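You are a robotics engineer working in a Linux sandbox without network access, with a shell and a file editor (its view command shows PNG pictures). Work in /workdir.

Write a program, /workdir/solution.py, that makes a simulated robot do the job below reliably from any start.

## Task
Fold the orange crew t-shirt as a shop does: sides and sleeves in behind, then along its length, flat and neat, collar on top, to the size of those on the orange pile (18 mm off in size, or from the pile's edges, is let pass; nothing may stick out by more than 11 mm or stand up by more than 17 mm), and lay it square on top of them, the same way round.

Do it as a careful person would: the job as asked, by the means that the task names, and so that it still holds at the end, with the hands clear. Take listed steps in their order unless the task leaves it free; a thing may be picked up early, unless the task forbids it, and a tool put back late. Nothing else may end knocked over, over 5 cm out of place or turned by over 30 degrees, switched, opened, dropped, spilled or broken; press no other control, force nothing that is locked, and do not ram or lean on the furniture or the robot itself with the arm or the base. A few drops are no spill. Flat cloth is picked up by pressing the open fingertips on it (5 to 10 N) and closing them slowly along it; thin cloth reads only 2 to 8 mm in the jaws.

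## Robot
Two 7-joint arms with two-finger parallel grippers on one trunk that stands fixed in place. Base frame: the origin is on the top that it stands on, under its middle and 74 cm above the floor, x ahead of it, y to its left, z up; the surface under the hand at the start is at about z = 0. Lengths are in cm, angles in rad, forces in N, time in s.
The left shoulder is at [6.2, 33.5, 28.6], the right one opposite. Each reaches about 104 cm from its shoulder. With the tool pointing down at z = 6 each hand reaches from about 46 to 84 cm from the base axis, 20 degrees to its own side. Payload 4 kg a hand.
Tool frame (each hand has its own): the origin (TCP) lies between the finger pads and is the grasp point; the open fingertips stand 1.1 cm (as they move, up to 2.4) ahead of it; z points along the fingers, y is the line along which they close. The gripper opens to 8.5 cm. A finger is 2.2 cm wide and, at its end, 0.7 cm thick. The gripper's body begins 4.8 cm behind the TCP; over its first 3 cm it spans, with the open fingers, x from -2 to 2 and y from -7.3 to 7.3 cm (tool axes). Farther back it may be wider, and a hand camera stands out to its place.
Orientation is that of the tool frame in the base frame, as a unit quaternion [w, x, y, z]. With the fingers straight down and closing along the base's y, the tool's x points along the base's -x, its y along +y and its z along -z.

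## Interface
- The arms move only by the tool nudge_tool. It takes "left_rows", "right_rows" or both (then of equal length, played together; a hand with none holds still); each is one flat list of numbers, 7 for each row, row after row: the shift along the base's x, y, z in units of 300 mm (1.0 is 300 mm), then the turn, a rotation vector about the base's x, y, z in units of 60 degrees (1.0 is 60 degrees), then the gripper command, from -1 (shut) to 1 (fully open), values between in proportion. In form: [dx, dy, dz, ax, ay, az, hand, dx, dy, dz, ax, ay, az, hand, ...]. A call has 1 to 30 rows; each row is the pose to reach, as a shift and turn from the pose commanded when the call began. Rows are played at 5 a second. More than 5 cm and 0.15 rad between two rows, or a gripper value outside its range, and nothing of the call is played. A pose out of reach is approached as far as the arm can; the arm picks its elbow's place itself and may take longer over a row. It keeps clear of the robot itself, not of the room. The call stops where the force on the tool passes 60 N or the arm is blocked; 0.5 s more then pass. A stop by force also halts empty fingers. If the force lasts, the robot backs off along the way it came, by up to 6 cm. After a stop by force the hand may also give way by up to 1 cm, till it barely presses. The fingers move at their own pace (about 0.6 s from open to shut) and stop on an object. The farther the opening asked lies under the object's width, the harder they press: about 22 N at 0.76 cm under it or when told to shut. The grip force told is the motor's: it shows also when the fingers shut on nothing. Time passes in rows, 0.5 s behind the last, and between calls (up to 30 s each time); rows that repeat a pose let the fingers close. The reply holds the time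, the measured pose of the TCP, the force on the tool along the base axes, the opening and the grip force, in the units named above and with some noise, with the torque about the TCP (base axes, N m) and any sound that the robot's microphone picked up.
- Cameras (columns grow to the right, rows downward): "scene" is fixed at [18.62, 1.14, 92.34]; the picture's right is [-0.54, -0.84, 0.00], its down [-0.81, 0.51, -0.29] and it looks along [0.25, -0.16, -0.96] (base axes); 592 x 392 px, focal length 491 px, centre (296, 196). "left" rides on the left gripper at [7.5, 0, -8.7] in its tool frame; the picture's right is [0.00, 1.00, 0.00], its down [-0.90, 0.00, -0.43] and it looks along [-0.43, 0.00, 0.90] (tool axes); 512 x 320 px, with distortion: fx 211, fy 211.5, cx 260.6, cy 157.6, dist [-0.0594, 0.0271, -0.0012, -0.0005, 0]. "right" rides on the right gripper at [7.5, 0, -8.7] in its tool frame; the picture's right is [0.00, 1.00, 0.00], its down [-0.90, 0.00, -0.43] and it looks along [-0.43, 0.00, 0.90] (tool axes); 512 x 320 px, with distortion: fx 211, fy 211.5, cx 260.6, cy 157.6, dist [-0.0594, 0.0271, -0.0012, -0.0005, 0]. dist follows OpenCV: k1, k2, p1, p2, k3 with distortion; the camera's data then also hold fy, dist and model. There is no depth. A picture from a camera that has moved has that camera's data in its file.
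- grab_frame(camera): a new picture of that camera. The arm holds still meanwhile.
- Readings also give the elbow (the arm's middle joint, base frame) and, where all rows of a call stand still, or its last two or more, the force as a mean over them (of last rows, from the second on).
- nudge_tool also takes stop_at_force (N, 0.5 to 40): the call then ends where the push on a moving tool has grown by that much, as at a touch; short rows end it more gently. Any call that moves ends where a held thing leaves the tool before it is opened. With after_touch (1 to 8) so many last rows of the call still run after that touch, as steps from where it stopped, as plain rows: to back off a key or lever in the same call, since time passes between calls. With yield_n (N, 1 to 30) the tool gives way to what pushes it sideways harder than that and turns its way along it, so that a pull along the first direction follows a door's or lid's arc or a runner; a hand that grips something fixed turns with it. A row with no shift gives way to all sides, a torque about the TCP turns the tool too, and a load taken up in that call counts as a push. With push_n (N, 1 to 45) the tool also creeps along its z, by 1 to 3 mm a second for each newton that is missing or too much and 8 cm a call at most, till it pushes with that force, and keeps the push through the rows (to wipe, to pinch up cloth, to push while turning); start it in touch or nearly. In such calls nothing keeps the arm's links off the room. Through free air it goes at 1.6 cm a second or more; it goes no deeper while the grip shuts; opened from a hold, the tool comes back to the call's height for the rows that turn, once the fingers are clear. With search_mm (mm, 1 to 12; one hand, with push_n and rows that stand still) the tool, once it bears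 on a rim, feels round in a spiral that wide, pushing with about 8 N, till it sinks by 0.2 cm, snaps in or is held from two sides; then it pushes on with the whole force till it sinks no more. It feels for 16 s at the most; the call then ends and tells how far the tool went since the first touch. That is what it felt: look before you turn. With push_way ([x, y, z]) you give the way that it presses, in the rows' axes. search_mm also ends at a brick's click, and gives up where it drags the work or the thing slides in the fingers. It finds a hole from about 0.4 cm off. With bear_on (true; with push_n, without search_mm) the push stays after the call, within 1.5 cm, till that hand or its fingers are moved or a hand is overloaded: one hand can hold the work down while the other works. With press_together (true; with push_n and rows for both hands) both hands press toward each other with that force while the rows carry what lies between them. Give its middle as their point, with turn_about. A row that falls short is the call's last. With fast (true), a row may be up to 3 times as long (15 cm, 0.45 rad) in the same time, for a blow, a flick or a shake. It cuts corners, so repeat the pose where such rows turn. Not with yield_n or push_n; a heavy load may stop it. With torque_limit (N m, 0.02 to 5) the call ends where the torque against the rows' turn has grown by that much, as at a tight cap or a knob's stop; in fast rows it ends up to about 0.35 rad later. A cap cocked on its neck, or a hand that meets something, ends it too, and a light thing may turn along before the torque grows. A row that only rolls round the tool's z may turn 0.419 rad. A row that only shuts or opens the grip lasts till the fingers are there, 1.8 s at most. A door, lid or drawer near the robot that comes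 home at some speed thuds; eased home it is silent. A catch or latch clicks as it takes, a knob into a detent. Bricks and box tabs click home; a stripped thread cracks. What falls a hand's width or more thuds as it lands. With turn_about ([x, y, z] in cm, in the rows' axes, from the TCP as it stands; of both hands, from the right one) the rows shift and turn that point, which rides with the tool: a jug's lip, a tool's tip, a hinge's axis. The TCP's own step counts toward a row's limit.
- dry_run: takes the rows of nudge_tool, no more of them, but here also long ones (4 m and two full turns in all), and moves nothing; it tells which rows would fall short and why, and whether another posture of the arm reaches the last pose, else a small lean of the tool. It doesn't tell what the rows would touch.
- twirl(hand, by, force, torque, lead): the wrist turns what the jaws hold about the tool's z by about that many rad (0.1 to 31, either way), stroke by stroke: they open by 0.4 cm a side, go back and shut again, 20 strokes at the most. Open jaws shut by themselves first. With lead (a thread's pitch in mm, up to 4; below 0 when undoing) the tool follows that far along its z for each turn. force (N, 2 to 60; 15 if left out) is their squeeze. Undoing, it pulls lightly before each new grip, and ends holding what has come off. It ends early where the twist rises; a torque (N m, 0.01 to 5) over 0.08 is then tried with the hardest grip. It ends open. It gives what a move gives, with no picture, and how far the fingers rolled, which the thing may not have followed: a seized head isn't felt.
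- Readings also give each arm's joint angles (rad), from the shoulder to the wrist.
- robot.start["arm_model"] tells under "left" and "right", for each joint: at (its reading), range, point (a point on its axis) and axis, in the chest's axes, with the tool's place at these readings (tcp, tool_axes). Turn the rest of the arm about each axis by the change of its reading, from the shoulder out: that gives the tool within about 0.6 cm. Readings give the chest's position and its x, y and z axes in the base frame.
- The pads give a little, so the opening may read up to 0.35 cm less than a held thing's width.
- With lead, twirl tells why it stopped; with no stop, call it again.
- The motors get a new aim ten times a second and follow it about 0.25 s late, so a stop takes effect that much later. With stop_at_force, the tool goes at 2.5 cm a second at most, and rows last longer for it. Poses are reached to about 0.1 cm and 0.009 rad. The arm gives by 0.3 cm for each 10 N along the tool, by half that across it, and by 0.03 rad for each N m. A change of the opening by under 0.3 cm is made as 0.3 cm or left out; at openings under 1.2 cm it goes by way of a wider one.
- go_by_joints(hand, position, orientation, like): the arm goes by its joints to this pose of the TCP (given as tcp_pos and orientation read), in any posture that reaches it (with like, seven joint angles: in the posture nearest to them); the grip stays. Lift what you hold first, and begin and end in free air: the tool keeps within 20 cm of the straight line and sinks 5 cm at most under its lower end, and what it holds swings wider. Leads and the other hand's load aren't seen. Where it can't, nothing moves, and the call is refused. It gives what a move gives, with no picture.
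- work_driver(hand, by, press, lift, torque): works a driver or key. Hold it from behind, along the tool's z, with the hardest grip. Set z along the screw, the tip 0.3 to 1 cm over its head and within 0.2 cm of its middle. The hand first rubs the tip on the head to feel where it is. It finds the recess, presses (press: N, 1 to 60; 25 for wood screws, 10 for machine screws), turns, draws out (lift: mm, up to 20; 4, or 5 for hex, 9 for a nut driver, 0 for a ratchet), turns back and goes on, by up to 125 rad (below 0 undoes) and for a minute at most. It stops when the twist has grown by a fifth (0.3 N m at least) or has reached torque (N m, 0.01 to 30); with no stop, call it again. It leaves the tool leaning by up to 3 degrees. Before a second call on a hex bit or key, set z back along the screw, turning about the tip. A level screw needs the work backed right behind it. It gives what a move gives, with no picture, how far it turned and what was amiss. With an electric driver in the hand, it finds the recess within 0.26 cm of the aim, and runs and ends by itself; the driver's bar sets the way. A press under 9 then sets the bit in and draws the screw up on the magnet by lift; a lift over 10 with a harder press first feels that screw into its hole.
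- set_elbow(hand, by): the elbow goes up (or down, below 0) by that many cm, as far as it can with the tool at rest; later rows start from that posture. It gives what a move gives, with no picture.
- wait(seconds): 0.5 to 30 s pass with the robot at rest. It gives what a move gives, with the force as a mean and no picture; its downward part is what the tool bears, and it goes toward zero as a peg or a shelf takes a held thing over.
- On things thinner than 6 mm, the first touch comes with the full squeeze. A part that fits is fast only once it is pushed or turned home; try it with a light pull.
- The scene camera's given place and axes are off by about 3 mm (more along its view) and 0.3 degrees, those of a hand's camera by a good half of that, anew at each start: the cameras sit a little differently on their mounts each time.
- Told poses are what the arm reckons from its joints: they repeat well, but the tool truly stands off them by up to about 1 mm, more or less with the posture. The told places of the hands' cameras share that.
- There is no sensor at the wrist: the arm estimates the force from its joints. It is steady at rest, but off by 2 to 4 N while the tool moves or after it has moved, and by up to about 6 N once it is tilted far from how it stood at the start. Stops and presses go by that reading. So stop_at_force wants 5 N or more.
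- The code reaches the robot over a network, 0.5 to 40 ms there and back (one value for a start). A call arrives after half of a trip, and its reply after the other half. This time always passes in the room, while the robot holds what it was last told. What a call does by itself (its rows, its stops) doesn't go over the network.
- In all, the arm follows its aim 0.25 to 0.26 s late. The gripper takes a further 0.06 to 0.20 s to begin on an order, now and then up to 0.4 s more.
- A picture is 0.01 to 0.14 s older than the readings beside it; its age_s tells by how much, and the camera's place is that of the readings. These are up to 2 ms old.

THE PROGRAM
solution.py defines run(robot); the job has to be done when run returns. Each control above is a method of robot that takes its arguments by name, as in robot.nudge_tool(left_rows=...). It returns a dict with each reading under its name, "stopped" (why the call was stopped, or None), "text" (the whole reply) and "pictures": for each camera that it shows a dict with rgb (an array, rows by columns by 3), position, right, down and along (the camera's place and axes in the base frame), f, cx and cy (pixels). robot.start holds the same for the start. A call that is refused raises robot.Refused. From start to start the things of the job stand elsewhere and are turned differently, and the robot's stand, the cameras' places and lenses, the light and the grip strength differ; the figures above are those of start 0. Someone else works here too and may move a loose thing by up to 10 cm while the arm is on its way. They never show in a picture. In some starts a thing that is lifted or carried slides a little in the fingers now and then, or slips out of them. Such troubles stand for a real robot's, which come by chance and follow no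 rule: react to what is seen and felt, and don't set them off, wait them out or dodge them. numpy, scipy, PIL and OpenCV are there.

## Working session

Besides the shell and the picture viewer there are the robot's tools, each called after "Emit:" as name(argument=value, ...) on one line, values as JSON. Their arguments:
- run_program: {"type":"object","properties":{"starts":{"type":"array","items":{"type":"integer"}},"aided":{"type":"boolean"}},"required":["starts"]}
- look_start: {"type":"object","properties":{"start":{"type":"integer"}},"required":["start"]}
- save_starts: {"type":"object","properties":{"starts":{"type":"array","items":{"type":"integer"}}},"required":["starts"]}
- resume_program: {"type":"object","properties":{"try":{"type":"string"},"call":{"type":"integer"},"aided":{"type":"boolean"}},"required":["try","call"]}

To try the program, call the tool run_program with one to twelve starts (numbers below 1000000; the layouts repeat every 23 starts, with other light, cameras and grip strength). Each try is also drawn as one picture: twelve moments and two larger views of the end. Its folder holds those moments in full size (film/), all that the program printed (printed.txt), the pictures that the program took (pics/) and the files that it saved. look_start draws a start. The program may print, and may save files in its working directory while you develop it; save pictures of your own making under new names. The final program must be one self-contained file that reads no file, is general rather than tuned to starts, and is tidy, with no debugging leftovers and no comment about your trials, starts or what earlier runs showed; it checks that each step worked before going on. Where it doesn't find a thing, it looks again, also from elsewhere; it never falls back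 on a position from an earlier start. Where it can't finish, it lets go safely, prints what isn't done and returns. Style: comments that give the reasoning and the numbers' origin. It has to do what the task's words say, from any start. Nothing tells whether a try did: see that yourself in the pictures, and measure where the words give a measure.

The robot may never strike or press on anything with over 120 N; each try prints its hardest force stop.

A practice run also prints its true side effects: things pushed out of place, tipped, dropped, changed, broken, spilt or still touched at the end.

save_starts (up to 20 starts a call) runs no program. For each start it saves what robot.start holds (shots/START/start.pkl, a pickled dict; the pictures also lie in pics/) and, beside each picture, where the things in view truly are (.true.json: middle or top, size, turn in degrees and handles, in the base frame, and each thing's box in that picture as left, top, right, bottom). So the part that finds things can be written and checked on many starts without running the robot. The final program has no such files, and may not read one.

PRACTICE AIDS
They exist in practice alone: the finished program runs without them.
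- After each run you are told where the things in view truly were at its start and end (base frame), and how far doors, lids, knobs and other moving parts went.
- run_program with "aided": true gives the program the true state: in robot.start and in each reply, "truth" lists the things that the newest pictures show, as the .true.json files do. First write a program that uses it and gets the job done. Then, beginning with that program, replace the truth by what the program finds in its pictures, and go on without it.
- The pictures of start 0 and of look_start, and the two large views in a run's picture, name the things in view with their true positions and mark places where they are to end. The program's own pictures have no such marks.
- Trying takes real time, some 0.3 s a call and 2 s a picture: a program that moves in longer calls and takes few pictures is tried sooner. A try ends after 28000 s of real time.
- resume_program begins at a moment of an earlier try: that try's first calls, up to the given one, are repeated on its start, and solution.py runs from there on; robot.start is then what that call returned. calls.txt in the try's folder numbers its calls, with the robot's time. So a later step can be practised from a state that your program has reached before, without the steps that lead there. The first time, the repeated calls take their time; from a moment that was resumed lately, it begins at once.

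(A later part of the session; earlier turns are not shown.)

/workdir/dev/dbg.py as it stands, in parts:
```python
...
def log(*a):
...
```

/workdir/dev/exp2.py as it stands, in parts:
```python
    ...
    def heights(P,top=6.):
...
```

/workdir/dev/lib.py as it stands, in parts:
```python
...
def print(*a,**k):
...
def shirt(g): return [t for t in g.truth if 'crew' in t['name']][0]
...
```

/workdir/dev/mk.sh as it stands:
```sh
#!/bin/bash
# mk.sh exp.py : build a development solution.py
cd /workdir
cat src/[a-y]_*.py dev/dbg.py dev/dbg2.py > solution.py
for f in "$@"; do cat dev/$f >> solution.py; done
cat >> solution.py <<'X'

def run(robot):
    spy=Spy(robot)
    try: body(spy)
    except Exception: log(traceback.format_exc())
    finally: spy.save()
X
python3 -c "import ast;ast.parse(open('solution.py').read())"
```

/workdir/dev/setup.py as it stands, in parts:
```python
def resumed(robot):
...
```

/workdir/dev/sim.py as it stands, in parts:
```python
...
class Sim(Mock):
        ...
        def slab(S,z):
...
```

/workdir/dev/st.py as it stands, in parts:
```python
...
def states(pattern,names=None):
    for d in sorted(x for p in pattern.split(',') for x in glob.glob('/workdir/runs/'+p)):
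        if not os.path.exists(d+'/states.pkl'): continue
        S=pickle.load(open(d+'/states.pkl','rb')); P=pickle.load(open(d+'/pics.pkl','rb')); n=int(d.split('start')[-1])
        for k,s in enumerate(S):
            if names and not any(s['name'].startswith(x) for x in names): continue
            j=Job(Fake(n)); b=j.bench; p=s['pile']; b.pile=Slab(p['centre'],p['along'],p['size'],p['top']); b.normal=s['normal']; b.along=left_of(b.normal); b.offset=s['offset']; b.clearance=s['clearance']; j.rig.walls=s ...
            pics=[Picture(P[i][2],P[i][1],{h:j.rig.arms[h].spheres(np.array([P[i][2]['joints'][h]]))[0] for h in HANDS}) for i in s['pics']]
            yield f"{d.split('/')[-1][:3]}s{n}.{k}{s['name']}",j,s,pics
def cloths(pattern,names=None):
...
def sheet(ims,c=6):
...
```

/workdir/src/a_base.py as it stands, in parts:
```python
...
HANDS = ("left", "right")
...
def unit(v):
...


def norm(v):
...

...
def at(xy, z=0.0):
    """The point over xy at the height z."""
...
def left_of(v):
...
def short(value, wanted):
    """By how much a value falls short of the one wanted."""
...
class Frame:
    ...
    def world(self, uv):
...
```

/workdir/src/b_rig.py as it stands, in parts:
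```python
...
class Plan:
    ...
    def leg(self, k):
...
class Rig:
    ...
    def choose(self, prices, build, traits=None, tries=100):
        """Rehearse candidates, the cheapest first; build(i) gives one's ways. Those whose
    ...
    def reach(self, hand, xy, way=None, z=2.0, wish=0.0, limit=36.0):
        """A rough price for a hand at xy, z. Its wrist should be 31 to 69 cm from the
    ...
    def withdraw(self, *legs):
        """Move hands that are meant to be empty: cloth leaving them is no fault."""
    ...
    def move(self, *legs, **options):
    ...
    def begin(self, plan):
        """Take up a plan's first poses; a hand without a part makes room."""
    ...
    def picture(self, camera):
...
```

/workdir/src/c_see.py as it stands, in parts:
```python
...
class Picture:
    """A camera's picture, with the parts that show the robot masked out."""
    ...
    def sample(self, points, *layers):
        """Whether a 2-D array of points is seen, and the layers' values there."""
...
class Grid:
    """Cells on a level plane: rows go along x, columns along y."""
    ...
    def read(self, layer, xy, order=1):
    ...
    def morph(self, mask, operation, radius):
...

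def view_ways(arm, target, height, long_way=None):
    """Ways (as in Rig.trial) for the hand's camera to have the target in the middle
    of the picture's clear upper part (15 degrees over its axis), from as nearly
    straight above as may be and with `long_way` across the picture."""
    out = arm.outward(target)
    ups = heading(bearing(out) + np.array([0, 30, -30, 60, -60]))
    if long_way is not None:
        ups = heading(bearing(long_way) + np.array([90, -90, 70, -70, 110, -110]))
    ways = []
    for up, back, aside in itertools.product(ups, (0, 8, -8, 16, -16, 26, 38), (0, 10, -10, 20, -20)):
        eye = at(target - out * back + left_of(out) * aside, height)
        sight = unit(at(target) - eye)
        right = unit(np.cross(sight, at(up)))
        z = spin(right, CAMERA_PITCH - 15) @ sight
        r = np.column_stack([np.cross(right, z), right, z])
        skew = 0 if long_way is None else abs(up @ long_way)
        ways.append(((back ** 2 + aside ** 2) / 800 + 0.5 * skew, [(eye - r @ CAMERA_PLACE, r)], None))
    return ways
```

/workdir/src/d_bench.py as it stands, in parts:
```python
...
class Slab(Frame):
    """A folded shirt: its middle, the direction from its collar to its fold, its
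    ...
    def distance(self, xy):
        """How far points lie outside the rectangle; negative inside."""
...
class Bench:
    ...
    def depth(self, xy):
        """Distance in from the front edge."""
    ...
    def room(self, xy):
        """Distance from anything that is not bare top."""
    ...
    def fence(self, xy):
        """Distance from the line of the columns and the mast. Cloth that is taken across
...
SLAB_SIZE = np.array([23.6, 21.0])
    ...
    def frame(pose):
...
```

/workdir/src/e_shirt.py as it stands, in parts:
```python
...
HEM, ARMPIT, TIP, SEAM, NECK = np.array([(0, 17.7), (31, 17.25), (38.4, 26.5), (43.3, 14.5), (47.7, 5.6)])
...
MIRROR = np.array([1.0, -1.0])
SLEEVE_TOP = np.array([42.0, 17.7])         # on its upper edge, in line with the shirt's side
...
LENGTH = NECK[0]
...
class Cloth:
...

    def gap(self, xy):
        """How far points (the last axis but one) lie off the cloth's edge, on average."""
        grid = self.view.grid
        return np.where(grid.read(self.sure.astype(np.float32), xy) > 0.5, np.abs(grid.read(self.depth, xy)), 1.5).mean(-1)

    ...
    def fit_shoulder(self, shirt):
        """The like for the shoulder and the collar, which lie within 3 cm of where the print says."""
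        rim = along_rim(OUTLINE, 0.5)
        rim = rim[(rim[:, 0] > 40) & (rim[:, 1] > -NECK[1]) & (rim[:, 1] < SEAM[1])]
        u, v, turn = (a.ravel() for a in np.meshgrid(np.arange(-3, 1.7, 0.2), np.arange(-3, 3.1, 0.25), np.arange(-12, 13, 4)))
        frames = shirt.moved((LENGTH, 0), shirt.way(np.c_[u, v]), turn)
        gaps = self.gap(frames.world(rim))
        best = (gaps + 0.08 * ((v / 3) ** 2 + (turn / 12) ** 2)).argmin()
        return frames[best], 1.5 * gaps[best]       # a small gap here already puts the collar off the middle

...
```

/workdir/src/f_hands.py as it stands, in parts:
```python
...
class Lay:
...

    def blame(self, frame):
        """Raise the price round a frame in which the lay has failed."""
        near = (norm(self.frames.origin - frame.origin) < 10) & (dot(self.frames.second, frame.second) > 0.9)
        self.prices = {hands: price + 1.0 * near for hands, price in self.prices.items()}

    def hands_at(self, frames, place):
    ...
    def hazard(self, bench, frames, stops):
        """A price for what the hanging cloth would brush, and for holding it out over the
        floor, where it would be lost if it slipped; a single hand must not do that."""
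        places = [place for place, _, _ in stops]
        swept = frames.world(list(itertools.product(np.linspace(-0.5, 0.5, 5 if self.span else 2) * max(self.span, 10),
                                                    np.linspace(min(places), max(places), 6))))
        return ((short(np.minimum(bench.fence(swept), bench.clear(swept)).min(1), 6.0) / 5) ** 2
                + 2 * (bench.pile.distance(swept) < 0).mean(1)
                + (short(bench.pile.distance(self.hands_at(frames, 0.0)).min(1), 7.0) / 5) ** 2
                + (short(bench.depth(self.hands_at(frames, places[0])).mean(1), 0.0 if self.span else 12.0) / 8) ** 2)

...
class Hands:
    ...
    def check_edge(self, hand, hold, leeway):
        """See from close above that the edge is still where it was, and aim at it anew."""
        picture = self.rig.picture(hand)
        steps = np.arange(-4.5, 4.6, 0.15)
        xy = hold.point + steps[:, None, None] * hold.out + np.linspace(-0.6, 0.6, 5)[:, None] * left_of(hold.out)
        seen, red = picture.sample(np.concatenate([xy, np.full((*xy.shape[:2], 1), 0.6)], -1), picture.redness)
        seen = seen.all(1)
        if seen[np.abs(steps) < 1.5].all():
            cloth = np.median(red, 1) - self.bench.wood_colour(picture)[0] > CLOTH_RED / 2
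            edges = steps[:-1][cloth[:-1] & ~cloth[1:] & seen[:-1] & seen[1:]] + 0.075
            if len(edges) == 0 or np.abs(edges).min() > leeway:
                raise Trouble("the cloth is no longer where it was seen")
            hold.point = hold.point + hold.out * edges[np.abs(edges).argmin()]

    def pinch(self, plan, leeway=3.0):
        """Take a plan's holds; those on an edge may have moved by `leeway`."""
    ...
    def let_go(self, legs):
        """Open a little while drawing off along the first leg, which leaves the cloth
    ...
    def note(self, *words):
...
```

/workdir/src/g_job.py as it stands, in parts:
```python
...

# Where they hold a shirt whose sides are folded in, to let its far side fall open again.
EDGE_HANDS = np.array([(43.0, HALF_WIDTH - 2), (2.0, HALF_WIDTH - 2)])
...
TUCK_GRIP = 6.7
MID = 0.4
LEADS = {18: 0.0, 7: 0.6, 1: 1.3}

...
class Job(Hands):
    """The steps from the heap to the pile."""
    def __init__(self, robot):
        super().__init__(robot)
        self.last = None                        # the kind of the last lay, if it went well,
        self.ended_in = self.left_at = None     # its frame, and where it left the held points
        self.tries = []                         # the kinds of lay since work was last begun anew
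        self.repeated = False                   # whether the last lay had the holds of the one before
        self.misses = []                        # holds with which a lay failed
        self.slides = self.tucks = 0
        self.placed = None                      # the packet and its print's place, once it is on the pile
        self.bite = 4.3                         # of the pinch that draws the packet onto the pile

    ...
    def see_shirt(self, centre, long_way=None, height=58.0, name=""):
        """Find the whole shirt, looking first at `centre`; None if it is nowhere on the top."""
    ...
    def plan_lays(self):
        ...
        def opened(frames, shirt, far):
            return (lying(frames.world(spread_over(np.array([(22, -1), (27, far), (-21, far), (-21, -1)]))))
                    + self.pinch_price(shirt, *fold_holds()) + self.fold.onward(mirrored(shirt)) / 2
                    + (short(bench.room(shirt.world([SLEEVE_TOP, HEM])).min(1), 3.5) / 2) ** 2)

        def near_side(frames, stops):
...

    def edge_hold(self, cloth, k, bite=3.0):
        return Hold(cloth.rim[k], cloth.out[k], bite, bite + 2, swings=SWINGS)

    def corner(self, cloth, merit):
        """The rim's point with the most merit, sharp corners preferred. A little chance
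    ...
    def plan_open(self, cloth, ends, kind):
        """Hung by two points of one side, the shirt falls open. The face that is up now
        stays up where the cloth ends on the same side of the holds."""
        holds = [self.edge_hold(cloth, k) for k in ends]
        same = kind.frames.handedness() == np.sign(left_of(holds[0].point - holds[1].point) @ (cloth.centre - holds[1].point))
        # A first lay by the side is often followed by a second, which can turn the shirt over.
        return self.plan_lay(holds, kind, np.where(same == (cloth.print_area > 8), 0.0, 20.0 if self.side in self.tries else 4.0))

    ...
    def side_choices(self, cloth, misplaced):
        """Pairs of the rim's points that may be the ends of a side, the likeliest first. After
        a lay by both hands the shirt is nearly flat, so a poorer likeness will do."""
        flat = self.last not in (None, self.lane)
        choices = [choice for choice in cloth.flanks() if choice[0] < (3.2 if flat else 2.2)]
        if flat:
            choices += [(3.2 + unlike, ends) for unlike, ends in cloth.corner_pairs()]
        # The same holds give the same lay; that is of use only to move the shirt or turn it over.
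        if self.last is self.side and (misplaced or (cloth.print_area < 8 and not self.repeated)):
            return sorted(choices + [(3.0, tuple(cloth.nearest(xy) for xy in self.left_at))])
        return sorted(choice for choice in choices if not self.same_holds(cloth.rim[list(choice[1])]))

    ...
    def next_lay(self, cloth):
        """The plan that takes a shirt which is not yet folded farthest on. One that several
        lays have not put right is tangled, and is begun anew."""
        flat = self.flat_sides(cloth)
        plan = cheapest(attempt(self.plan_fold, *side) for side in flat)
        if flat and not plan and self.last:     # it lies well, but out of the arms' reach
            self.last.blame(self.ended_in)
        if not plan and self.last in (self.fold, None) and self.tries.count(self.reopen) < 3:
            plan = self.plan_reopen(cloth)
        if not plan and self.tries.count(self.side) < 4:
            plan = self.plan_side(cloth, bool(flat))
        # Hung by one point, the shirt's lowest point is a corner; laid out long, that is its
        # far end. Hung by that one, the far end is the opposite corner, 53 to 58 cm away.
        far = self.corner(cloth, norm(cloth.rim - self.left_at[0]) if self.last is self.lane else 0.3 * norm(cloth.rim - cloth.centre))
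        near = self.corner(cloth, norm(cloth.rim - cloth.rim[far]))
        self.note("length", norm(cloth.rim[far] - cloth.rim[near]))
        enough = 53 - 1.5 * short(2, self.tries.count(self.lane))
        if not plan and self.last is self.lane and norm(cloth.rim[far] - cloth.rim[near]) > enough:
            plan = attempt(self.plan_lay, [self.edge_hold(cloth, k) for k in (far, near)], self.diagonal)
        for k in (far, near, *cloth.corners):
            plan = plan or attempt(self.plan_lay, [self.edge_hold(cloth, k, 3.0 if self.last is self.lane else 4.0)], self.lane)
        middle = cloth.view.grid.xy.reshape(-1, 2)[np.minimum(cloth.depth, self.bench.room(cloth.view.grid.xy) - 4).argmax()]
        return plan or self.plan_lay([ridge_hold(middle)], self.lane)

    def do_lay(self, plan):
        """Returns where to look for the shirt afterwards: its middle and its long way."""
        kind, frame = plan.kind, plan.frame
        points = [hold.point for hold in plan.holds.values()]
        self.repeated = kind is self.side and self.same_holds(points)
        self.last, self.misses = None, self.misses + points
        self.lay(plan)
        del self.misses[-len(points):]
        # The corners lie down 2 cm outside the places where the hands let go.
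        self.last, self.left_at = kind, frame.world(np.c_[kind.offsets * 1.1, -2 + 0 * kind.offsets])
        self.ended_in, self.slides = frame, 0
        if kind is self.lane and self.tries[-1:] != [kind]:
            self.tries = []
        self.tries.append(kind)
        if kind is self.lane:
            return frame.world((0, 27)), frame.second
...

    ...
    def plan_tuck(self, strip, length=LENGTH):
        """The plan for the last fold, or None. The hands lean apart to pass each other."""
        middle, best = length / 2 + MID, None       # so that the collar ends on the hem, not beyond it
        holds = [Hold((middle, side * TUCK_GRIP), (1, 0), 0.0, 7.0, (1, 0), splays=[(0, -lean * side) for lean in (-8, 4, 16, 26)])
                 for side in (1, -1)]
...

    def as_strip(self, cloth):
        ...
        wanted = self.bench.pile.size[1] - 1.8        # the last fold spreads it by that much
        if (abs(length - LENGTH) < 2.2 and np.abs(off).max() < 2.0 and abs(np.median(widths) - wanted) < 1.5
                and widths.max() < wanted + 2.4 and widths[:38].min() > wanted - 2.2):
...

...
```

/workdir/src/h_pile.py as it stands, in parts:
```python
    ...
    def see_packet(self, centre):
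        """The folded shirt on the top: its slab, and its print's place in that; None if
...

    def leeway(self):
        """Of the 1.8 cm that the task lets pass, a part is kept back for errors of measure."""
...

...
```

View /workdir/dev/v.png

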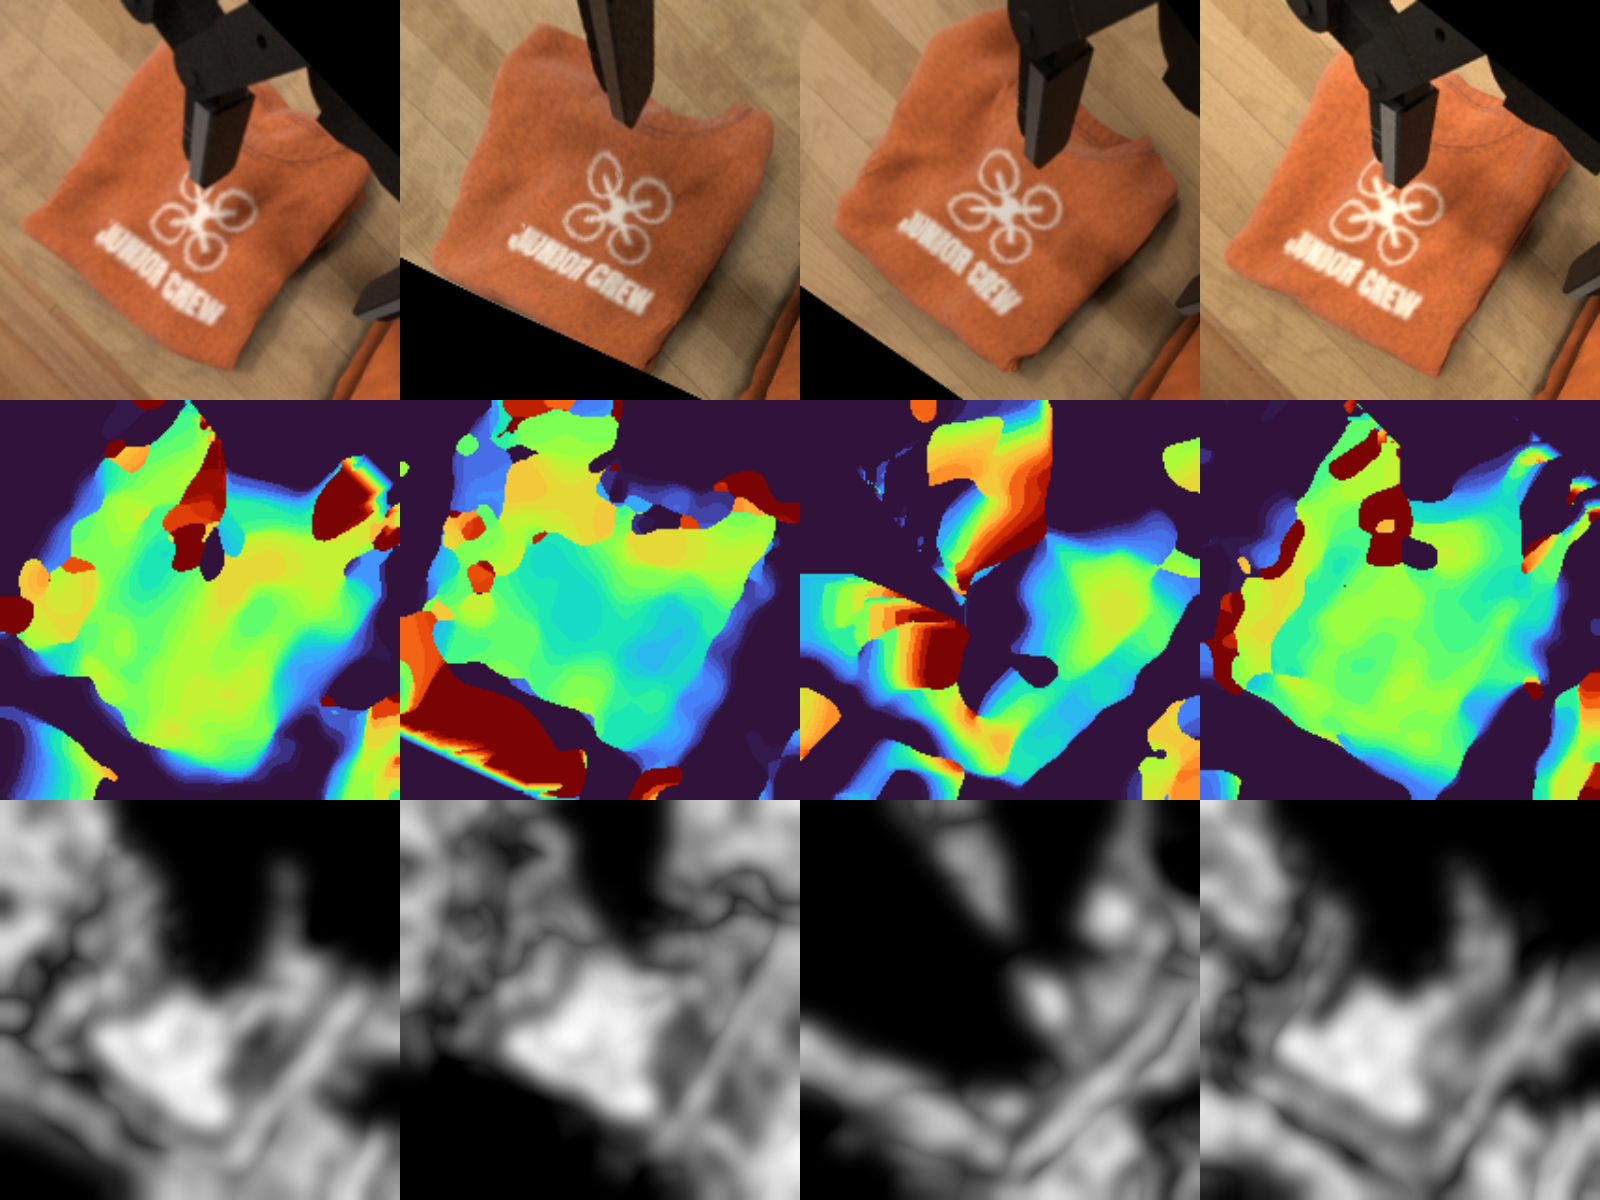

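```bash
cd /workdir/dev; python3 - <<'X'
import pickle,numpy as np
for n in (556,557,563,564,568,574):
    P=pickle.load(open(f'/workdir/runs/088_start{n}/pics.pkl','rb'))
    k=[i for i,p in enumerate(P) if p[2]['truth'].get('shirt',{}).get('centre',[0,0,0])[2]>4]
    for i in (k[0]-1,k[0]):
        t=P[i][2]['truth']; print(n,{a:b for a,b in t['shirt'].items() if a not in('own_corners','box','name')})
print(t['pile'])
X
cat /workdir/runs/088_start557/printed.txt | head
```

```text
556 {'centre': [34.4, 9.2, 1.5], 'corners': [[39.2, -3.4, 2.3], [47.8, 14.8, 1.5], [28.0, 22.1, 1.4], [22.4, 4.7, 0.2]], 'top_z': 4.6, 'lies_open': 0.26, 'neck': [22.4, 14.6, 0.2]}
556 {'centre': [46.8, 33.2, 5.6], 'corners': [[51.0, 20.4, 5.6], [58.0, 38.7, 4.9], [43.3, 47.8, 5.0], [33.5, 30.3, 5.2]], 'top_z': 8.1, 'lies_open': 0.26, 'neck': [36.0, 39.9, 4.3]}
557 {'centre': [59.3, 27.1, 1.4], 'corners': [[62.1, 14.1, 2.6], [72.8, 29.2, 1.3], [56.7, 41.0, 1.6], [45.1, 25.6, 2.5]], 'top_z': 3.6, 'lies_open': 0.25, 'neck': [50.7, 34.4, 0.2]}
557 {'centre': [75.8, 50.1, 5.4], 'corners': [[79.3, 36.7, 5.7], [89.4, 52.9, 5.1], [73.0, 64.3, 5.0], [61.8, 46.6, 6.7]], 'top_z': 7.7, 'lies_open': 0.26, 'neck': [67.4, 57.5, 4.3]}
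563 {'centre': [40.2, 21.4, 1.4], 'corners': [[45.3, 8.0, 1.8], [54.3, 25.0, 0.9], [35.0, 35.5, 1.9], [26.8, 17.1, 2.9]], 'top_z': 3.7, 'lies_open': 0.26, 'neck': [31.8, 28.0, 0.2]}
563 {'centre': [53.9, 45.5, 5.5], 'corners': [[58.8, 32.1, 5.0], [65.2, 50.3, 5.8], [50.1, 59.7, 5.5], [41.5, 38.7, 5.1]], 'top_z': 8.3, 'lies_open': 0.26, 'neck': [45.7, 53.1, 4.3]}
564 {'centre': [48.4, 38.8, 1.3], 'corners': [[62.2, 34.4, 1.7], [52.5, 53.5, 1.5], [33.5, 42.2, 0.8], [45.9, 25.6, 1.9]], 'top_z': 3.7, 'lies_open': 0.27, 'neck': [43.3, 48.9, 0.5]}
564 {'centre': [73.5, 53.7, 5.2], 'corners': [[87.8, 50.1, 4.7], [77.9, 68.3, 6.1], [57.4, 57.6, 4.7], [71.6, 39.9, 5.3]], 'top_z': 7.3, 'lies_open': 0.28, 'neck': [69.2, 63.8, 4.5]}
568 {'centre': [50.9, 31.1, 1.4], 'corners': [[51.9, 17.3, 1.7], [64.6, 31.7, 3.1], [49.4, 45.7, 1.4], [36.7, 31.7, 3.0]], 'top_z': 4.3, 'lies_open': 0.26, 'neck': [42.1, 38.2, 0.2]}
568 {'centre': [67.5, 53.4, 5.4], 'corners': [[68.5, 38.9, 5.2], [81.1, 55.4, 5.5], [67.8, 68.4, 5.8], [53.4, 53.3, 6.7]], 'top_z': 8.4, 'lies_open': 0.28, 'neck': [60.3, 61.6, 4.4]}
574 {'centre': [53.9, 26.6, 1.3], 'corners': [[58.6, 13.2, 1.4], [68.2, 29.6, 2.0], [49.1, 40.5, 0.9], [39.7, 23.0, 1.5]], 'top_z': 4.3, 'lies_open': 0.27, 'neck': [43.4, 32.3, 0.2]}
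574 {'centre': [67.8, 50.0, 5.4], 'corners': [[72.1, 36.3, 5.2], [80.8, 53.0, 4.7], [64.8, 64.6, 5.7], [53.8, 46.7, 6.1]], 'top_z': 7.4, 'lies_open': 0.27, 'neck': [58.3, 57.1, 4.3]}
{'name': 'folded orange t-shirt', 'centre': [67.5, 50.9, 3.1], 'size': [21.5, 24.4, 2.1], 'yaw': 60.0, 'tilt': 0, 'foot_top_z': [2.1, 4.1]}
```

```bash
cd /workdir; export OMP_NUM_THREADS=1; cat dev/exp21.py; python3 - <<'X'
import sys; sys.path.insert(0,'dev'); from ed import *
H='src/h_pile.py'
sub(E,'''    def gap(self, xy):
        """How far points (the last axis but one) lie off the cloth's edge, on average."""
        grid = self.view.grid
        return np.where(grid.read(self.sure.astype(np.float32), xy) > 0.5, np.abs(grid.read(self.depth, xy)), 1.5).mean(-1)''',
'''    def gap(self, xy, hidden=1.5):
        """How far points (the last axis but one) lie off the cloth's edge, on average;
        those that do not show count as `hidden`."""
        grid = self.view.grid
        return np.where(grid.read(self.sure.astype(np.float32), xy) > 0.5, np.abs(grid.read(self.depth, xy)), hidden).mean(-1)''')
sub(E,'gaps = self.gap(frames.world(rim))','gaps = self.gap(frames.world(rim), 0.4)')
sub(F,'''        seen = seen.all(1)
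''','''        seen = (seen & ((self.bench.pile.distance(xy) > 1.5) | (hold.support > 0))).all(1)
''')
sub(F,'''        seen = (seen & ((self.bench.pile.distance(xy) > 1.5) | (hold.support > 0))).all(1)
''','''        seen = (seen & (self.bench.pile.distance(xy) > 1.5)).all(1)
''')
sub(F,'''                + (short(bench.depth(self.hands_at(frames, places[0])).mean(1), 0.0 if self.span else 12.0) / 8) ** 2)''',
'''                + (short(depth, 0.0) / 20 if self.span else short(depth, 12.0) / 8) ** 2)''')
sub(F,'''        return ((short(np.minimum(bench.fence(swept)''','''        depth = bench.depth(self.hands_at(frames, places[0])).mean(1)
        return ((short(np.minimum(bench.fence(swept)''')
sub(F,'''    def blame(self, frame):''','''    def blame(self, frame, by=1.0):''')
sub(F,'price + 1.0 * near','price + by * near')
sub(G,'''                    + (short(bench.room(shirt.world([SLEEVE_TOP, HEM])).min(1), 3.5) / 2) ** 2)''',
'''                    + (short(bench.room(shirt.world([SLEEVE_TOP, HEM])).min(1), 3.5) / 2) ** 2
                    + (short(bench.pile.distance(shirt.world(LANDMARKS)).min(1), 6.0) / 5) ** 2)''')
sub(G,'''# Where they hold a shirt whose sides''','''# What must show beside the pile afterwards: the shoulder, the collar, the print, the hem.
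LANDMARKS = np.array([SEAM, NECK, NECK * MIRROR, (28, -6), HEM, (0, 8)])

# Where they hold a shirt whose sides''')
sub(G,'''        self.tries = []                         # the kinds of lay since work was last begun anew
''','''        self.tries = []                         # the lays since work was last begun anew
''')
sub(G,'''    def edge_hold(self''','''    def count(self, kind):
        return sum(plan.kind is kind for plan in self.tries)

    def edge_hold(self''')
sub(G,'20.0 if self.side in self.tries else 4.0','20.0 if self.count(self.side) else 4.0')
s=open(G).read().replace('self.tries.count(','self.count('); open(G,'w').write(s)
sub(G,'''        if kind is self.lane and self.tries[-1:] != [kind]:
            self.tries = []
        self.tries.append(kind)
''','''        if kind is self.lane and self.count(kind) < len(self.tries):
            # The same lays would end the same way again.
            for tried in self.tries:
                tried.kind.blame(tried.frame, 0.3)
            self.tries = []
        self.tries.append(plan)
''')
sub(G,'flat = self.last not in (None, self.lane)','flat = self.last not in (None, self.lane) or cloth.area > 950')
sub(G,'''        for k in (far, near, *cloth.corners):
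''','''        # Where that goes round in a circle, a hold half way between those two breaks it.
        if self.last is self.lane and self.count(self.lane) % 5 == 4:
            far = self.corner(cloth, norm(cloth.rim[:, None] - cloth.rim[[far, near]]).min(1))
        for k in (far, near, *cloth.corners):
''')
sub(G,'''        if (abs(length - LENGTH) < 2.2 and np.abs(off).max() < 2.0 and abs''','''        allowed = (0.85 + 0.25 * self.count(self.reopen), 2.0)
        if (abs(length - LENGTH) < 2.2 and (np.abs(off) < allowed).all() and abs''')
sub(G,'MID = 0.4\n','')
sub(G,'''length / 2 + MID, None       # so that the collar ends on the hem, not beyond it''','''length / 2 + 0.8, None       # so that the collar ends on the hem, not beyond it''')
sub(C,'''def view_ways(arm''','''def relief(pictures, frame, half, heights):
    """A height map in a frame, from close pictures: for each cell, the height at which they
    agree best on the knit's mottle round it. Returns the grid, the map and that agreement."""
    grid = Grid(-half, half, 0.15)
    xy = frame.world(grid.xy.reshape(-1, 2)).reshape(*grid.shape, 2)
    greys, scores = [np.log(pic.rgb.astype(np.float32).sum(-1) + 10) for pic in pictures], []

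    def blur(layer, cm):
        return cv2.GaussianBlur(layer, (0, 0), cm / grid.cell)

    for z in heights:
        points, marks, count = np.concatenate([xy, np.full((*grid.shape, 1), z)], -1), [], np.float32(0)
        for pic, grey in zip(pictures, greys):
            seen, grey = pic.sample(points, grey)
            seen = grid.morph(seen, cv2.MORPH_ERODE, 0.6)
            mottle = blur(grey, 0.1) - blur(grey, 0.4)
            marks.append(seen * mottle / np.sqrt(blur(mottle ** 2, 0.4) + 1e-6))
            count = count + seen
        marks = np.array(marks)
        scores.append(blur(marks.sum(0) ** 2 - (marks ** 2).sum(0), 0.6) / (blur(count * (count - 1), 0.6) + 0.5))
    return grid, heights[np.argmax(scores, 0)], np.max(scores, 0)


def view_ways(arm''')
sub(H,'''    def leeway(self):''','''    def close_pictures(self, slab):
        """Six pictures of a folded shirt from 27 cm over it, with one hand that does not
        turn between them, so that the error of its camera's mount drops out."""
        rig = self.rig

        def ways(i):
            found = []
            for price, [(p, r)], _ in view_ways(rig.arms[HANDS[i]], slab.centre, slab.top + 27):
                across = unit(r[:2, 1])
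                shifts = [a * across + b * left_of(across) for a, b in ((-8, -5), (0, -5), (8, -5), (8, 5), (0, 5), (-8, 5))]
                found.append((price, [(p + at(shift), r) for shift in shifts], None))
            return {HANDS[i]: found}

        i, plan = rig.choose([0.2 * rig.reach(h, slab.centre) for h in HANDS], ways)
        rig.begin(plan)
        pictures = []
        for k in range(len(plan)):
            if k:
                rig.withdraw(plan.leg(k))
            pictures.append(rig.picture(HANDS[i]))
        return pictures

    def leeway(self):''')
X
cat >> dev/dbg2.py <<'X'
_reliefs=[]
def look_close(self,slab,base,name):
    pics=self.close_pictures(slab); spy=self.rig.robot
    _reliefs.append(dict(name=name,pics=list(range(len(spy.pics)-6,len(spy.pics))),slab=slab.__dict__,base=base,truth=dict(spy.truth),call=spy.n))
    pickle.dump(_reliefs,open('reliefs.pkl','wb')); pickle.dump(spy.pics,open('pics.pkl','wb'))
Job.look_close=look_close
X
cat > dev/exp22.py <<'X'
def body(robot):
    j=resumed(robot); t=robot.truth['shirt']; c=j.see_shirt(np.array(t['centre'][:2]),name='strip')
    j.stations=None
    strip,length,_=c.strip(); plan=j.plan_tuck(strip,length); j.note('tuck',plan.kind,plan.cost)
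    j.pinch(plan); j.rig.move(*(plan.leg(k) for k in range(2, len(plan) - 2))); j.let_go([plan.leg(-2), plan.leg(-1)])
    f=j.see_packet(plan.frame.origin)
    j.look_close(Slab(plan.frame.origin,plan.frame.first,SLAB_SIZE,2.3) if f is None else f[0],0,'packet')
X
dev/mk.sh setup.py exp22.py
```

```text
def body(robot):
    global LEADS
    j=resumed(robot); j.rig.block=j.bench.pile; lead,mid=variant().split(','); LEADS={int(lead):0.}
    globals()['MID']=float(mid)
    t=robot.truth['shirt']; c=j.see_shirt(np.array(t['centre'][:2]),name='strip'); strip,length,_=c.strip()
    j.tuck_room=lambda *a:0.
    plan=j.plan_tuck(strip,length); j.note("tuck", list(plan.holds), strip.origin, round(bearing(strip.first)), plan.kind, plan.cost, plan)
    j.pinch(plan); j.rig.move(*(plan.leg(k) for k in range(2, len(plan) - 2))); j.let_go([plan.leg(-2), plan.leg(-1)])
    j.see_packet(plan.frame.origin)
```

Emit:
resume_program(try="088_start552", call=105, aided=true)

```text
start 552: the program ran to its end; ended at 248 s after 4 calls; force stops 0; side effects: none; picture: runs/092_start552/film.png
truly, at the start (base frame, cm): orange crew t-shirt middle [42.4, -1.8, 3.0], its own corners (two of the hem, then the upper outer ends) [[50.2, -3.7, 0.2], [43.5, 1.1, 0.5], [43.5, 6.8, 0.1], [48.0, -10.6, 0.1]], the middle of its top edge [32.5, 0.6, 0.9], 18% lying open; folded orange t-shirt middle [31.6, 28.5, 3.1], turned 113.0 degrees; folded orange t-shirt middle [30.8, 27.5, 1.0], turned 111.0 degrees
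truly, at the end (base frame, cm): orange crew t-shirt middle [39.4, -9.5, 0.7], its own corners (two of the hem, then the upper outer ends) [[32.8, -33.4, 0.2], [42.6, -34.6, 0.2], [31.9, -0.3, 0.1], [43.2, 4.0, 1.1]], the middle of its top edge [42.4, 12.6, 0.3], 52% lying open
```

```bash
cd /workdir; tail -20 runs/092_start552/log.txt | cut -c1-200
```

```text
#1 go_by  t=246.7 real=1 l:[33.7, 2.5, 48.1] F[0.1, -0.9, 0.8] o8.53 
#2 go_by  t=247.8 real=1 r:[33.6, -21.5, 48.0] F[0.1, -0.4, -0.7] o8.48 
#3 pic[0] left  [[32.8, -33.4, 0.2], [42.6, -34.6, 0.2], [31.9, -0.3, 0.1], [43.2, 4.0, 1.1]] [42.4, 12.6, 0.3] 0.52 2.4
#4 pic[1] right  [[32.8, -33.4, 0.2], [42.6, -34.6, 0.2], [31.9, -0.3, 0.1], [43.2, 4.0, 1.1]] [42.4, 12.6, 0.3] 0.52 2.4
SEE strip area 922 print 61 unseen 0.0 centre [ 39.6 -11.4]
Traceback (most recent call last):
  File "solution.py", line 2511, in run
    try: body(spy)
         ~~~~^^^^^
  File "solution.py", line 2504, in body
    strip,length,_=c.strip(); plan=j.plan_tuck(strip,length); j.note('tuck',plan.kind,plan.cost)
                                                                            ^^^^^^^^^
AttributeError: 'NoneType' object has no attribute 'kind'

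END real 3 sim 247.8
```

```bash
cd /workdir; export OMP_NUM_THREADS=1; sed -i 's/    j.stations=None/    j.tuck_room=lambda *a:0.; j.rig.block=j.bench.pile; LEADS.clear(); LEADS[3]=0./' dev/exp22.py; dev/mk.sh setup.py exp22.py; cat dev/sim.py; diff old/src_088/g_job.py old/src_091/g_job.py
```

```text
# sim.py layouts : run solution.py on the kinematic mock with drawn pictures
import sys,os,time; sys.path.insert(0,'/workdir/dev')
from mock import Mock
import numpy as np,cv2,json
from scipy.spatial.transform import Rotation
LAY={0:(0,59,63,31.6,28.5,23,42,-2),1:(0,53.5,58,32,29,-30,33,-17),2:(-45,38.4,119,68.1,52.4,-54,52,32),3:(0,48.6,63,31.2,30,5,27,-8),4:(-45,38.4,82,46.7,35,-27,20,-4),5:(-45,38.4,119,75,51,-36,55,28),6:(0,48.6,48,29,21,6,27,-27),7:(-45,38.4,107,70.7,48.5,-40,42,21),8:(0,38.6,123,15,86,6,17,58),9:(-45,33.4,98,51.9,40.8,-71,36,14),10:(-45,43.5,108,69.5,47.1,-12,38,12),11:(-45,33.4,106,53,46,-28,41,15),12:(-45,43.5,113,72,53,-50,48,19),13:(-45,33.4,115,60,53.3,-52,52,23),14:(0,58.6,104,35.8,67.7,17,40,40),15:(-45,38.4,102,54.4,37.1,-66,37,11),16:(-45,33.4,117,67.7,53.9,-37,47,30),17:(-45,33.4,117,72,58,-36,56,38),18:(0,53.6,48,24.3,13.8,1,31,-23),19:(0,53.6,68,34.4,38.7,-23,32,3),20:(-45,38.4,112,66.6,41.2,-19,47,24),21:(-45,38.4,83,43.6,28.3,-71,27,0),22:(-45,38.4,112,67.5,50.9,-30,46,12)}
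class Sim(Mock):
    def __init__(s,ns,L):
        super().__init__(ns,L,Sim.draw); a,s.d,s.end,px,py,pa,hx,hy=LAY[L]; H=ns['heading']; s.n=H(a); s.pile=ns['Slab']((px,py),H(pa),(23.7,21.5),4.1)
        s.poly=np.array([hx,hy])+H(np.arange(0,360,40))*np.array([13,9,10,9,11,9,10,8,9])[:,None]; s.slab=None; s.z=0; s.rays={}
    def set_elbow(s,hand,by):
        p,R=s.A[hand].forward(s.q[hand])[:2]; s.q[hand]=s.A[hand].postures(p,R,np.array([.2])); return s.reply()
    def reply(s):
        r=super().reply()
        for h in s.A: r[h+'_elbow']=s.A[h].forward(s.q[h])[2][0,3].tolist()
        return r
    def draw(s,cam):
        d=dict(s.start['pictures'][cam]); ns=s.ns
        if cam!='scene':
            p,R=(v[0] for v in s.A[cam].forward(s.q[cam])[:2])
            d.update(position=p+R@[7.5,0,-8.7],right=R@[0,1,0],down=R@[-.902,0,-.432],along=R@[-.432,0,.902],dist=[0]*5)
        h,w=d['rgb'].shape[:2]; v,u=np.mgrid[:h,:w]
        ray=((u-d['cx'])/d['f'])[...,None]*d['right']+((v-d['cy'])/d.get('fy',d['f']))[...,None]*d['down']+d['along']; e=np.array(d['position'])
        hit=lambda z:e[:2]+ray[...,:2]*((z-e[2])/np.minimum(ray[...,2],-1e-2))[...,None]
        xy=hit(0); im=np.zeros((h,w,3),'f4'); im[:]=(190,152,108); dep=s.d-xy@s.n
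        im[dep<0]=(185,136,93); im[(dep>82)|(xy@ns['left_of'](s.n)>s.end)]=(150,135,125)
        def slab(S,z):
            im[S.distance(hit(z-1.7 if z>3 else .5))<0]=(205,105,58); k=ns['print_pattern'](S.local(hit(z-.6)))[...,None]; im[:]=im*(1-k)+k*np.array([235,215,200])
        slab(s.pile,4.1)
        if s.poly is not None:
            m=np.zeros((1000,1000),'u1'); cv2.fillPoly(m,[np.round((s.poly[:,::-1]+100)*4).astype('i4')],1); i=np.clip(np.round((hit(.5)+100)*4),0,999).astype(int)
            im[m[i[...,0],i[...,1]]>0]=(205,105,58)
        if s.slab is not None: slab(s.slab,s.slab.top)
        if getattr(s,'marks',None) is not None: k=ns['print_pattern'](s.marks.local(hit(.5)))[...,None]; im[:]=im*(1-k)+k*np.array([235,215,200])
        d['rgb']=im.astype('u1'); return d
def go(L):
    os.makedirs(f'/tmp/mock_start{L}',exist_ok=True); os.chdir(f'/tmp/mock_start{L}'); os.system('rm -f *')
    ns={}; exec(compile(open('/workdir/solution.py').read(),'solution.py','exec'),ns); m=Sim(ns,L); J=ns['Job']
    def hook(name,f):
        if not hasattr(J,name): return
        old=getattr(J,name)
        def new(self,*a,**k):
            r=old(self,*a,**k); f(r,self,*a); return r
        setattr(J,name,new)
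    exec(open('/workdir/dev/hooks.py').read(),{**ns,'hook':hook,'m':m})
    t=time.time(); ns['run'](m)
    L_=open('log.txt').readlines(); pat=sys.argv[2].split(',') if len(sys.argv)>2 else ['NOTE lay']
    return f'== {L} {time.time()-t:.0f}s\n'+''.join(l[:220].rstrip()+'\n' for l in L_ if any(p in l for p in pat))+(''.join(L_[-3:-2]) if any('Traceback' in l for l in L_) else '')
if __name__=='__main__':
    from multiprocessing import Pool
    Ls=range(23) if sys.argv[1]=='all' else [int(x) for x in sys.argv[1].split(',')]
    with Pool(2) as p:
        for r in p.imap(go,Ls): print(r,end='',flush=True)
23c23,24
< LEADS = {18: 0.0, 11: 0.6, 4: 1.3}
---
> MID = 0.4
> LEADS = {18: 0.0, 7: 0.6, 1: 1.3}
40a42,47
> def tuck_travel(lead):
>     """How far the hands go in the last fold. As they rise the hem is drawn to 11.5 cm ahead
>     of them; they must go 23 cm beyond where it stays, or it is left rolled under."""
>     return min(lead, 11) + 11.5 + 23
> 
> 
43,47c50,55
<     line just until the hem comes free, and carried on, the shirt lies down with the hem's half
<     under the collar's. Lifted higher, the sleeves would swing out. They stay in best where the
<     hands go some way, the lead, as they rise; but that takes room."""
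<     return [(0, 6, 0), (lead / 2, 15, 0), (lead, 22, 0), (lead + 10, 17, 0), (lead + 21, 7, 0),
<             (lead + 24, 4.2, 15), (lead + 28, 5.7, 15), (lead + 28, 14, 0)]
---
>     line just until the hem comes free, and carried on in an arc about the hem, the shirt lies
>     down with the hem's half under the collar's. Lifted higher, the sleeves would swing out. They
>     stay in best where the hands go some way, the lead, as they rise; but that takes room."""
>     end = tuck_travel(lead)
>     return [(0, 6, 0), (lead / 2, 15, 0), (lead, 22, 0), (end - 18, 21, 0), (end - 8, 15, 0), (end - 2, 7, 5),
>             (end, 4.2, 15), (end + 4, 5.7, 15), (end + 4, 14, 0)]
164c172,173
<         bench, uv = self.bench, along_rim(STRIP - (STRIP[:, :1] == 0) * [lead + 2, 0], 4.0)
---
>         bench, beyond = self.bench, tuck_travel(lead) + 1 - LENGTH / 2
>         uv = along_rim(STRIP - (STRIP[:, :1] == 0) * [beyond, 0], 4.0)
166c175
<         depth = bench.depth(xy) + np.interp(uv[:, 0], (-lead - 2, 8 - lead, 35, LENGTH), (2, 0, 0, 5))
---
>         depth = bench.depth(xy) + np.interp(uv[:, 0], (-beyond, 10 - beyond, 35, LENGTH), (2, 0, 0, 5))
180c189
<             for ahead, z, way in ((0, 2, strips.second), (lead, 22, None), (lead + 26, 4, None)):
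---
>             for ahead, z, way in ((0, 2, strips.second), (lead, 22, None), (tuck_travel(lead) + 2, 4, None)):
377c386
<         middle, best = length / 2 + 0.4, None       # so that the collar ends on the hem, not beyond it
---
>         middle, best = length / 2 + MID, None       # so that the collar ends on the hem, not beyond it
388,389c397,398
<                 plan.cost += room + sum((1 + poses[k][1][2, 2]) for poses in plan.poses.values() for k in (4, 7))
<                 plan.frame, plan.kind = Frame(strip.world((middle - lead - 12, 0)), -strip.first, -strip.second), lead
---
>                 plan.cost += room + sum((1 + poses[k][1][2, 2]) for poses in plan.poses.values() for k in (4, 8))
>                 plan.frame, plan.kind = Frame(strip.world((middle - tuck_travel(lead) + 12, 0)), -strip.first, -strip.second), lead
```

Emit:
resume_program(try="088_start552", call=105, aided=true)

```text
start 552: the program ran to its end; ended at 294 s after 30 calls; force stops 0; side effects: none; picture: runs/093_start552/film.png
truly, at the start (base frame, cm): orange crew t-shirt middle [42.4, -1.8, 3.0], its own corners (two of the hem, then the upper outer ends) [[50.2, -3.7, 0.2], [43.5, 1.1, 0.5], [43.5, 6.8, 0.1], [48.0, -10.6, 0.1]], the middle of its top edge [32.5, 0.6, 0.9], 18% lying open; folded orange t-shirt middle [31.6, 28.5, 3.1], turned 113.0 degrees; folded orange t-shirt middle [30.8, 27.5, 1.0], turned 111.0 degrees
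truly, at the end (base frame, cm): orange crew t-shirt middle [40.0, -42.0, 1.3], its own corners (two of the hem, then the upper outer ends) [[35.8, -31.4, 1.8], [48.0, -31.4, 0.9], [37.0, -38.0, 0.5], [39.7, -35.7, 0.6]], the middle of its top edge [45.5, -30.8, 1.4], 29% lying open; folded orange t-shirt middle [31.6, 28.5, 3.1], turned 113.0 degrees; folded orange t-shirt middle [30.8, 27.5, 1.0], turned 111.0 degrees
```

```bash
cd /workdir/dev; export OMP_NUM_THREADS=1; tail -22 ../runs/093_start552/log.txt | cut -c1-200; cat > t45.py <<'X'
from st import *
def reliefs(pattern):
    for d in sorted(x for p in pattern.split(',') for x in glob.glob('/workdir/runs/'+p)):
        if not os.path.exists(d+'/reliefs.pkl'): continue
        P=pickle.load(open(d+'/pics.pkl','rb')); n=int(d.split('start')[-1])
        for k,s in enumerate(pickle.load(open(d+'/reliefs.pkl','rb'))):
            p=s['slab']; yield f"{d.split('/')[-1][:3]}s{n}.{k}{s['name']}",Slab(p['centre'],p['along'],p['size'],p['top']),s,[Picture(P[i][2],P[i][1],{}) for i in s['pics']]
def panel(name,slab,s,pics,g,h,q,W=380):
    xy=slab.world(g.xy.reshape(-1,2)).reshape(*g.shape,2); P=np.concatenate([xy,ndimage.median_filter(h,5)[...,None]],-1)
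    S=[p.sample(P,p.rgb) for p in pics]; rgb=sum(a[...,None]*b.astype('f4') for a,b in S)/np.maximum(sum(a*1. for a,b in S),1)[...,None]
    ims=[rgb[...,::-1].astype('u1'),cv2.applyColorMap(np.clip((h-s['base']+.5)/5*255,0,255).astype('u1'),cv2.COLORMAP_TURBO),cv2.cvtColor(np.clip(q*255,0,255).astype('u1'),cv2.COLOR_GRAY2BGR)]
    ims=[cv2.resize(x,(W,W)) for x in ims]; a,b=(W/2*(1+k*slab.size[::-1]/2/-g.low[::-1]) for k in(-1,1))
    for x in ims: cv2.rectangle(x,a.astype(int),b.astype(int),(255,255,255),1)
    cv2.putText(ims[0],f"{name} top {s['truth']['shirt']['top_z']}",(3,13),0,.45,(0,255,255),1)
    return ims
if __name__=='__main__':
  ims=[]
  for name,slab,s,pics in reliefs(sys.argv[1]):
    t=time.time(); g,h,q=relief(pics,slab,np.array([16.,16.]),np.arange(s['base']-.6,s['base']+6,.15)); ok=(slab.distance(slab.world(g.xy.reshape(-1,2))).reshape(g.shape)<-1)
    print(name,round(time.time()-t,1),s['truth']['shirt']['top_z'],np.percentile(h[ok],[5,50,95,99,100]).round(2),'table',np.median(h[~ok]),'q',np.percentile(q[ok],[1,10,50]).round(2))
    ims+=panel(name,slab,s,pics,g,h,q,int(sys.argv[2]))
  sheet(ims,3 if len(ims)<7 else 6)
X
python3 t45.py '093*' 600
```

```text
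#12 nudge  t=272.9 real=5 l:[45.1, -51.8, 5.7] F[-0.3, -0.6, 1.8] o3.99 r:[31.6, -51.5, 5.7] F[-0.7, 1.7, -1.6] o4.03 
#13 nudge  t=273.9 real=5 l:[45.0, -51.9, 14.2] F[-0.2, -0.8, 2.2] o8.48 r:[31.6, -51.4, 14.0] F[-1.4, -0.1, -1.2] o8.53 
#14 go_by  t=277.7 real=3 l:[48.0, 33.1, 35.0] F[1.5, -1.7, -0.8] o8.53 
#15 go_by  t=281.7 real=2 r:[34.1, -32.4, 32.1] F[1.7, -0.8, 0.4] o8.53 
#16 pic[2] right  [[35.8, -31.4, 1.8], [48.0, -31.4, 0.9], [37.0, -38.0, 0.5], [39.7, -35.7, 0.6]] [45.5, -30.8, 1.4] 0.29 3.7
#17 go_by  t=283.0 real=1 r:[36.0, -37.5, 32.1] F[-0.4, -1.0, 0.5] o8.53 
#18 pic[3] right  [[35.8, -31.4, 1.8], [48.0, -31.4, 0.9], [37.0, -38.0, 0.5], [39.7, -35.7, 0.6]] [45.5, -30.8, 1.4] 0.29 3.7
SEE packet area 502 print 62 unseen 0.0 centre [ 40.2 -41.5]
NOTE packet [39.7, -41.4] -102 [24.0, 23.9] 0.1 0.93 [0.4, 2.7] -6.9 0.88 cpu 2
#19 go_by  t=287.6 real=2 r:[41.5, -22.5, 19.4] F[-0.2, -1.3, 0.4] o8.53 
#20 pic[4] right  [[35.8, -31.4, 1.8], [48.0, -31.4, 0.9], [37.0, -38.0, 0.5], [39.7, -35.7, 0.6]] [45.5, -30.8, 1.4] 0.29 3.7
#21 nudge  t=288.6 real=1 r:[34.2, -26.0, 19.4] F[0.6, 1.0, 0.4] o8.53 
#22 pic[5] right  [[35.8, -31.4, 1.8], [48.0, -31.4, 0.9], [37.0, -38.0, 0.5], [39.7, -35.7, 0.6]] [45.5, -30.8, 1.4] 0.29 3.7
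#23 nudge  t=289.5 real=1 r:[27.0, -29.4, 19.4] F[2.1, 1.7, -0.8] o8.53 
#24 pic[6] right  [[35.8, -31.4, 1.8], [48.0, -31.4, 0.9], [37.0, -38.0, 0.5], [39.7, -35.7, 0.6]] [45.5, -30.8, 1.4] 0.29 3.7
#25 nudge  t=291.4 real=1 r:[31.3, -38.3, 19.3] F[0.0, -0.5, 2.2] o8.53 
#26 pic[7] right  [[35.8, -31.4, 1.8], [48.0, -31.4, 0.9], [37.0, -38.0, 0.5], [39.7, -35.7, 0.6]] [45.5, -30.8, 1.4] 0.29 3.7
#27 nudge  t=293.0 real=1 r:[38.4, -35.0, 19.4] F[-0.4, -2.4, 1.1] o8.53 
#28 pic[8] right  [[35.8, -31.4, 1.8], [48.0, -31.4, 0.9], [37.0, -38.0, 0.5], [39.7, -35.7, 0.6]] [45.5, -30.8, 1.4] 0.29 3.7
#29 nudge  t=294.0 real=1 r:[45.8, -31.5, 19.4] F[-2.1, -1.0, 1.8] o8.53 
#30 pic[9] right  [[35.8, -31.4, 1.8], [48.0, -31.4, 0.9], [37.0, -38.0, 0.5], [39.7, -35.7, 0.6]] [45.5, -30.8, 1.4] 0.29 3.7
END real 92 sim 294.0
093s552.0packet 0.6 3.7 [-0.15  1.95  3.15  3.3   3.45] table -0.1499999999999999 q [0.22 0.38 0.66]
```

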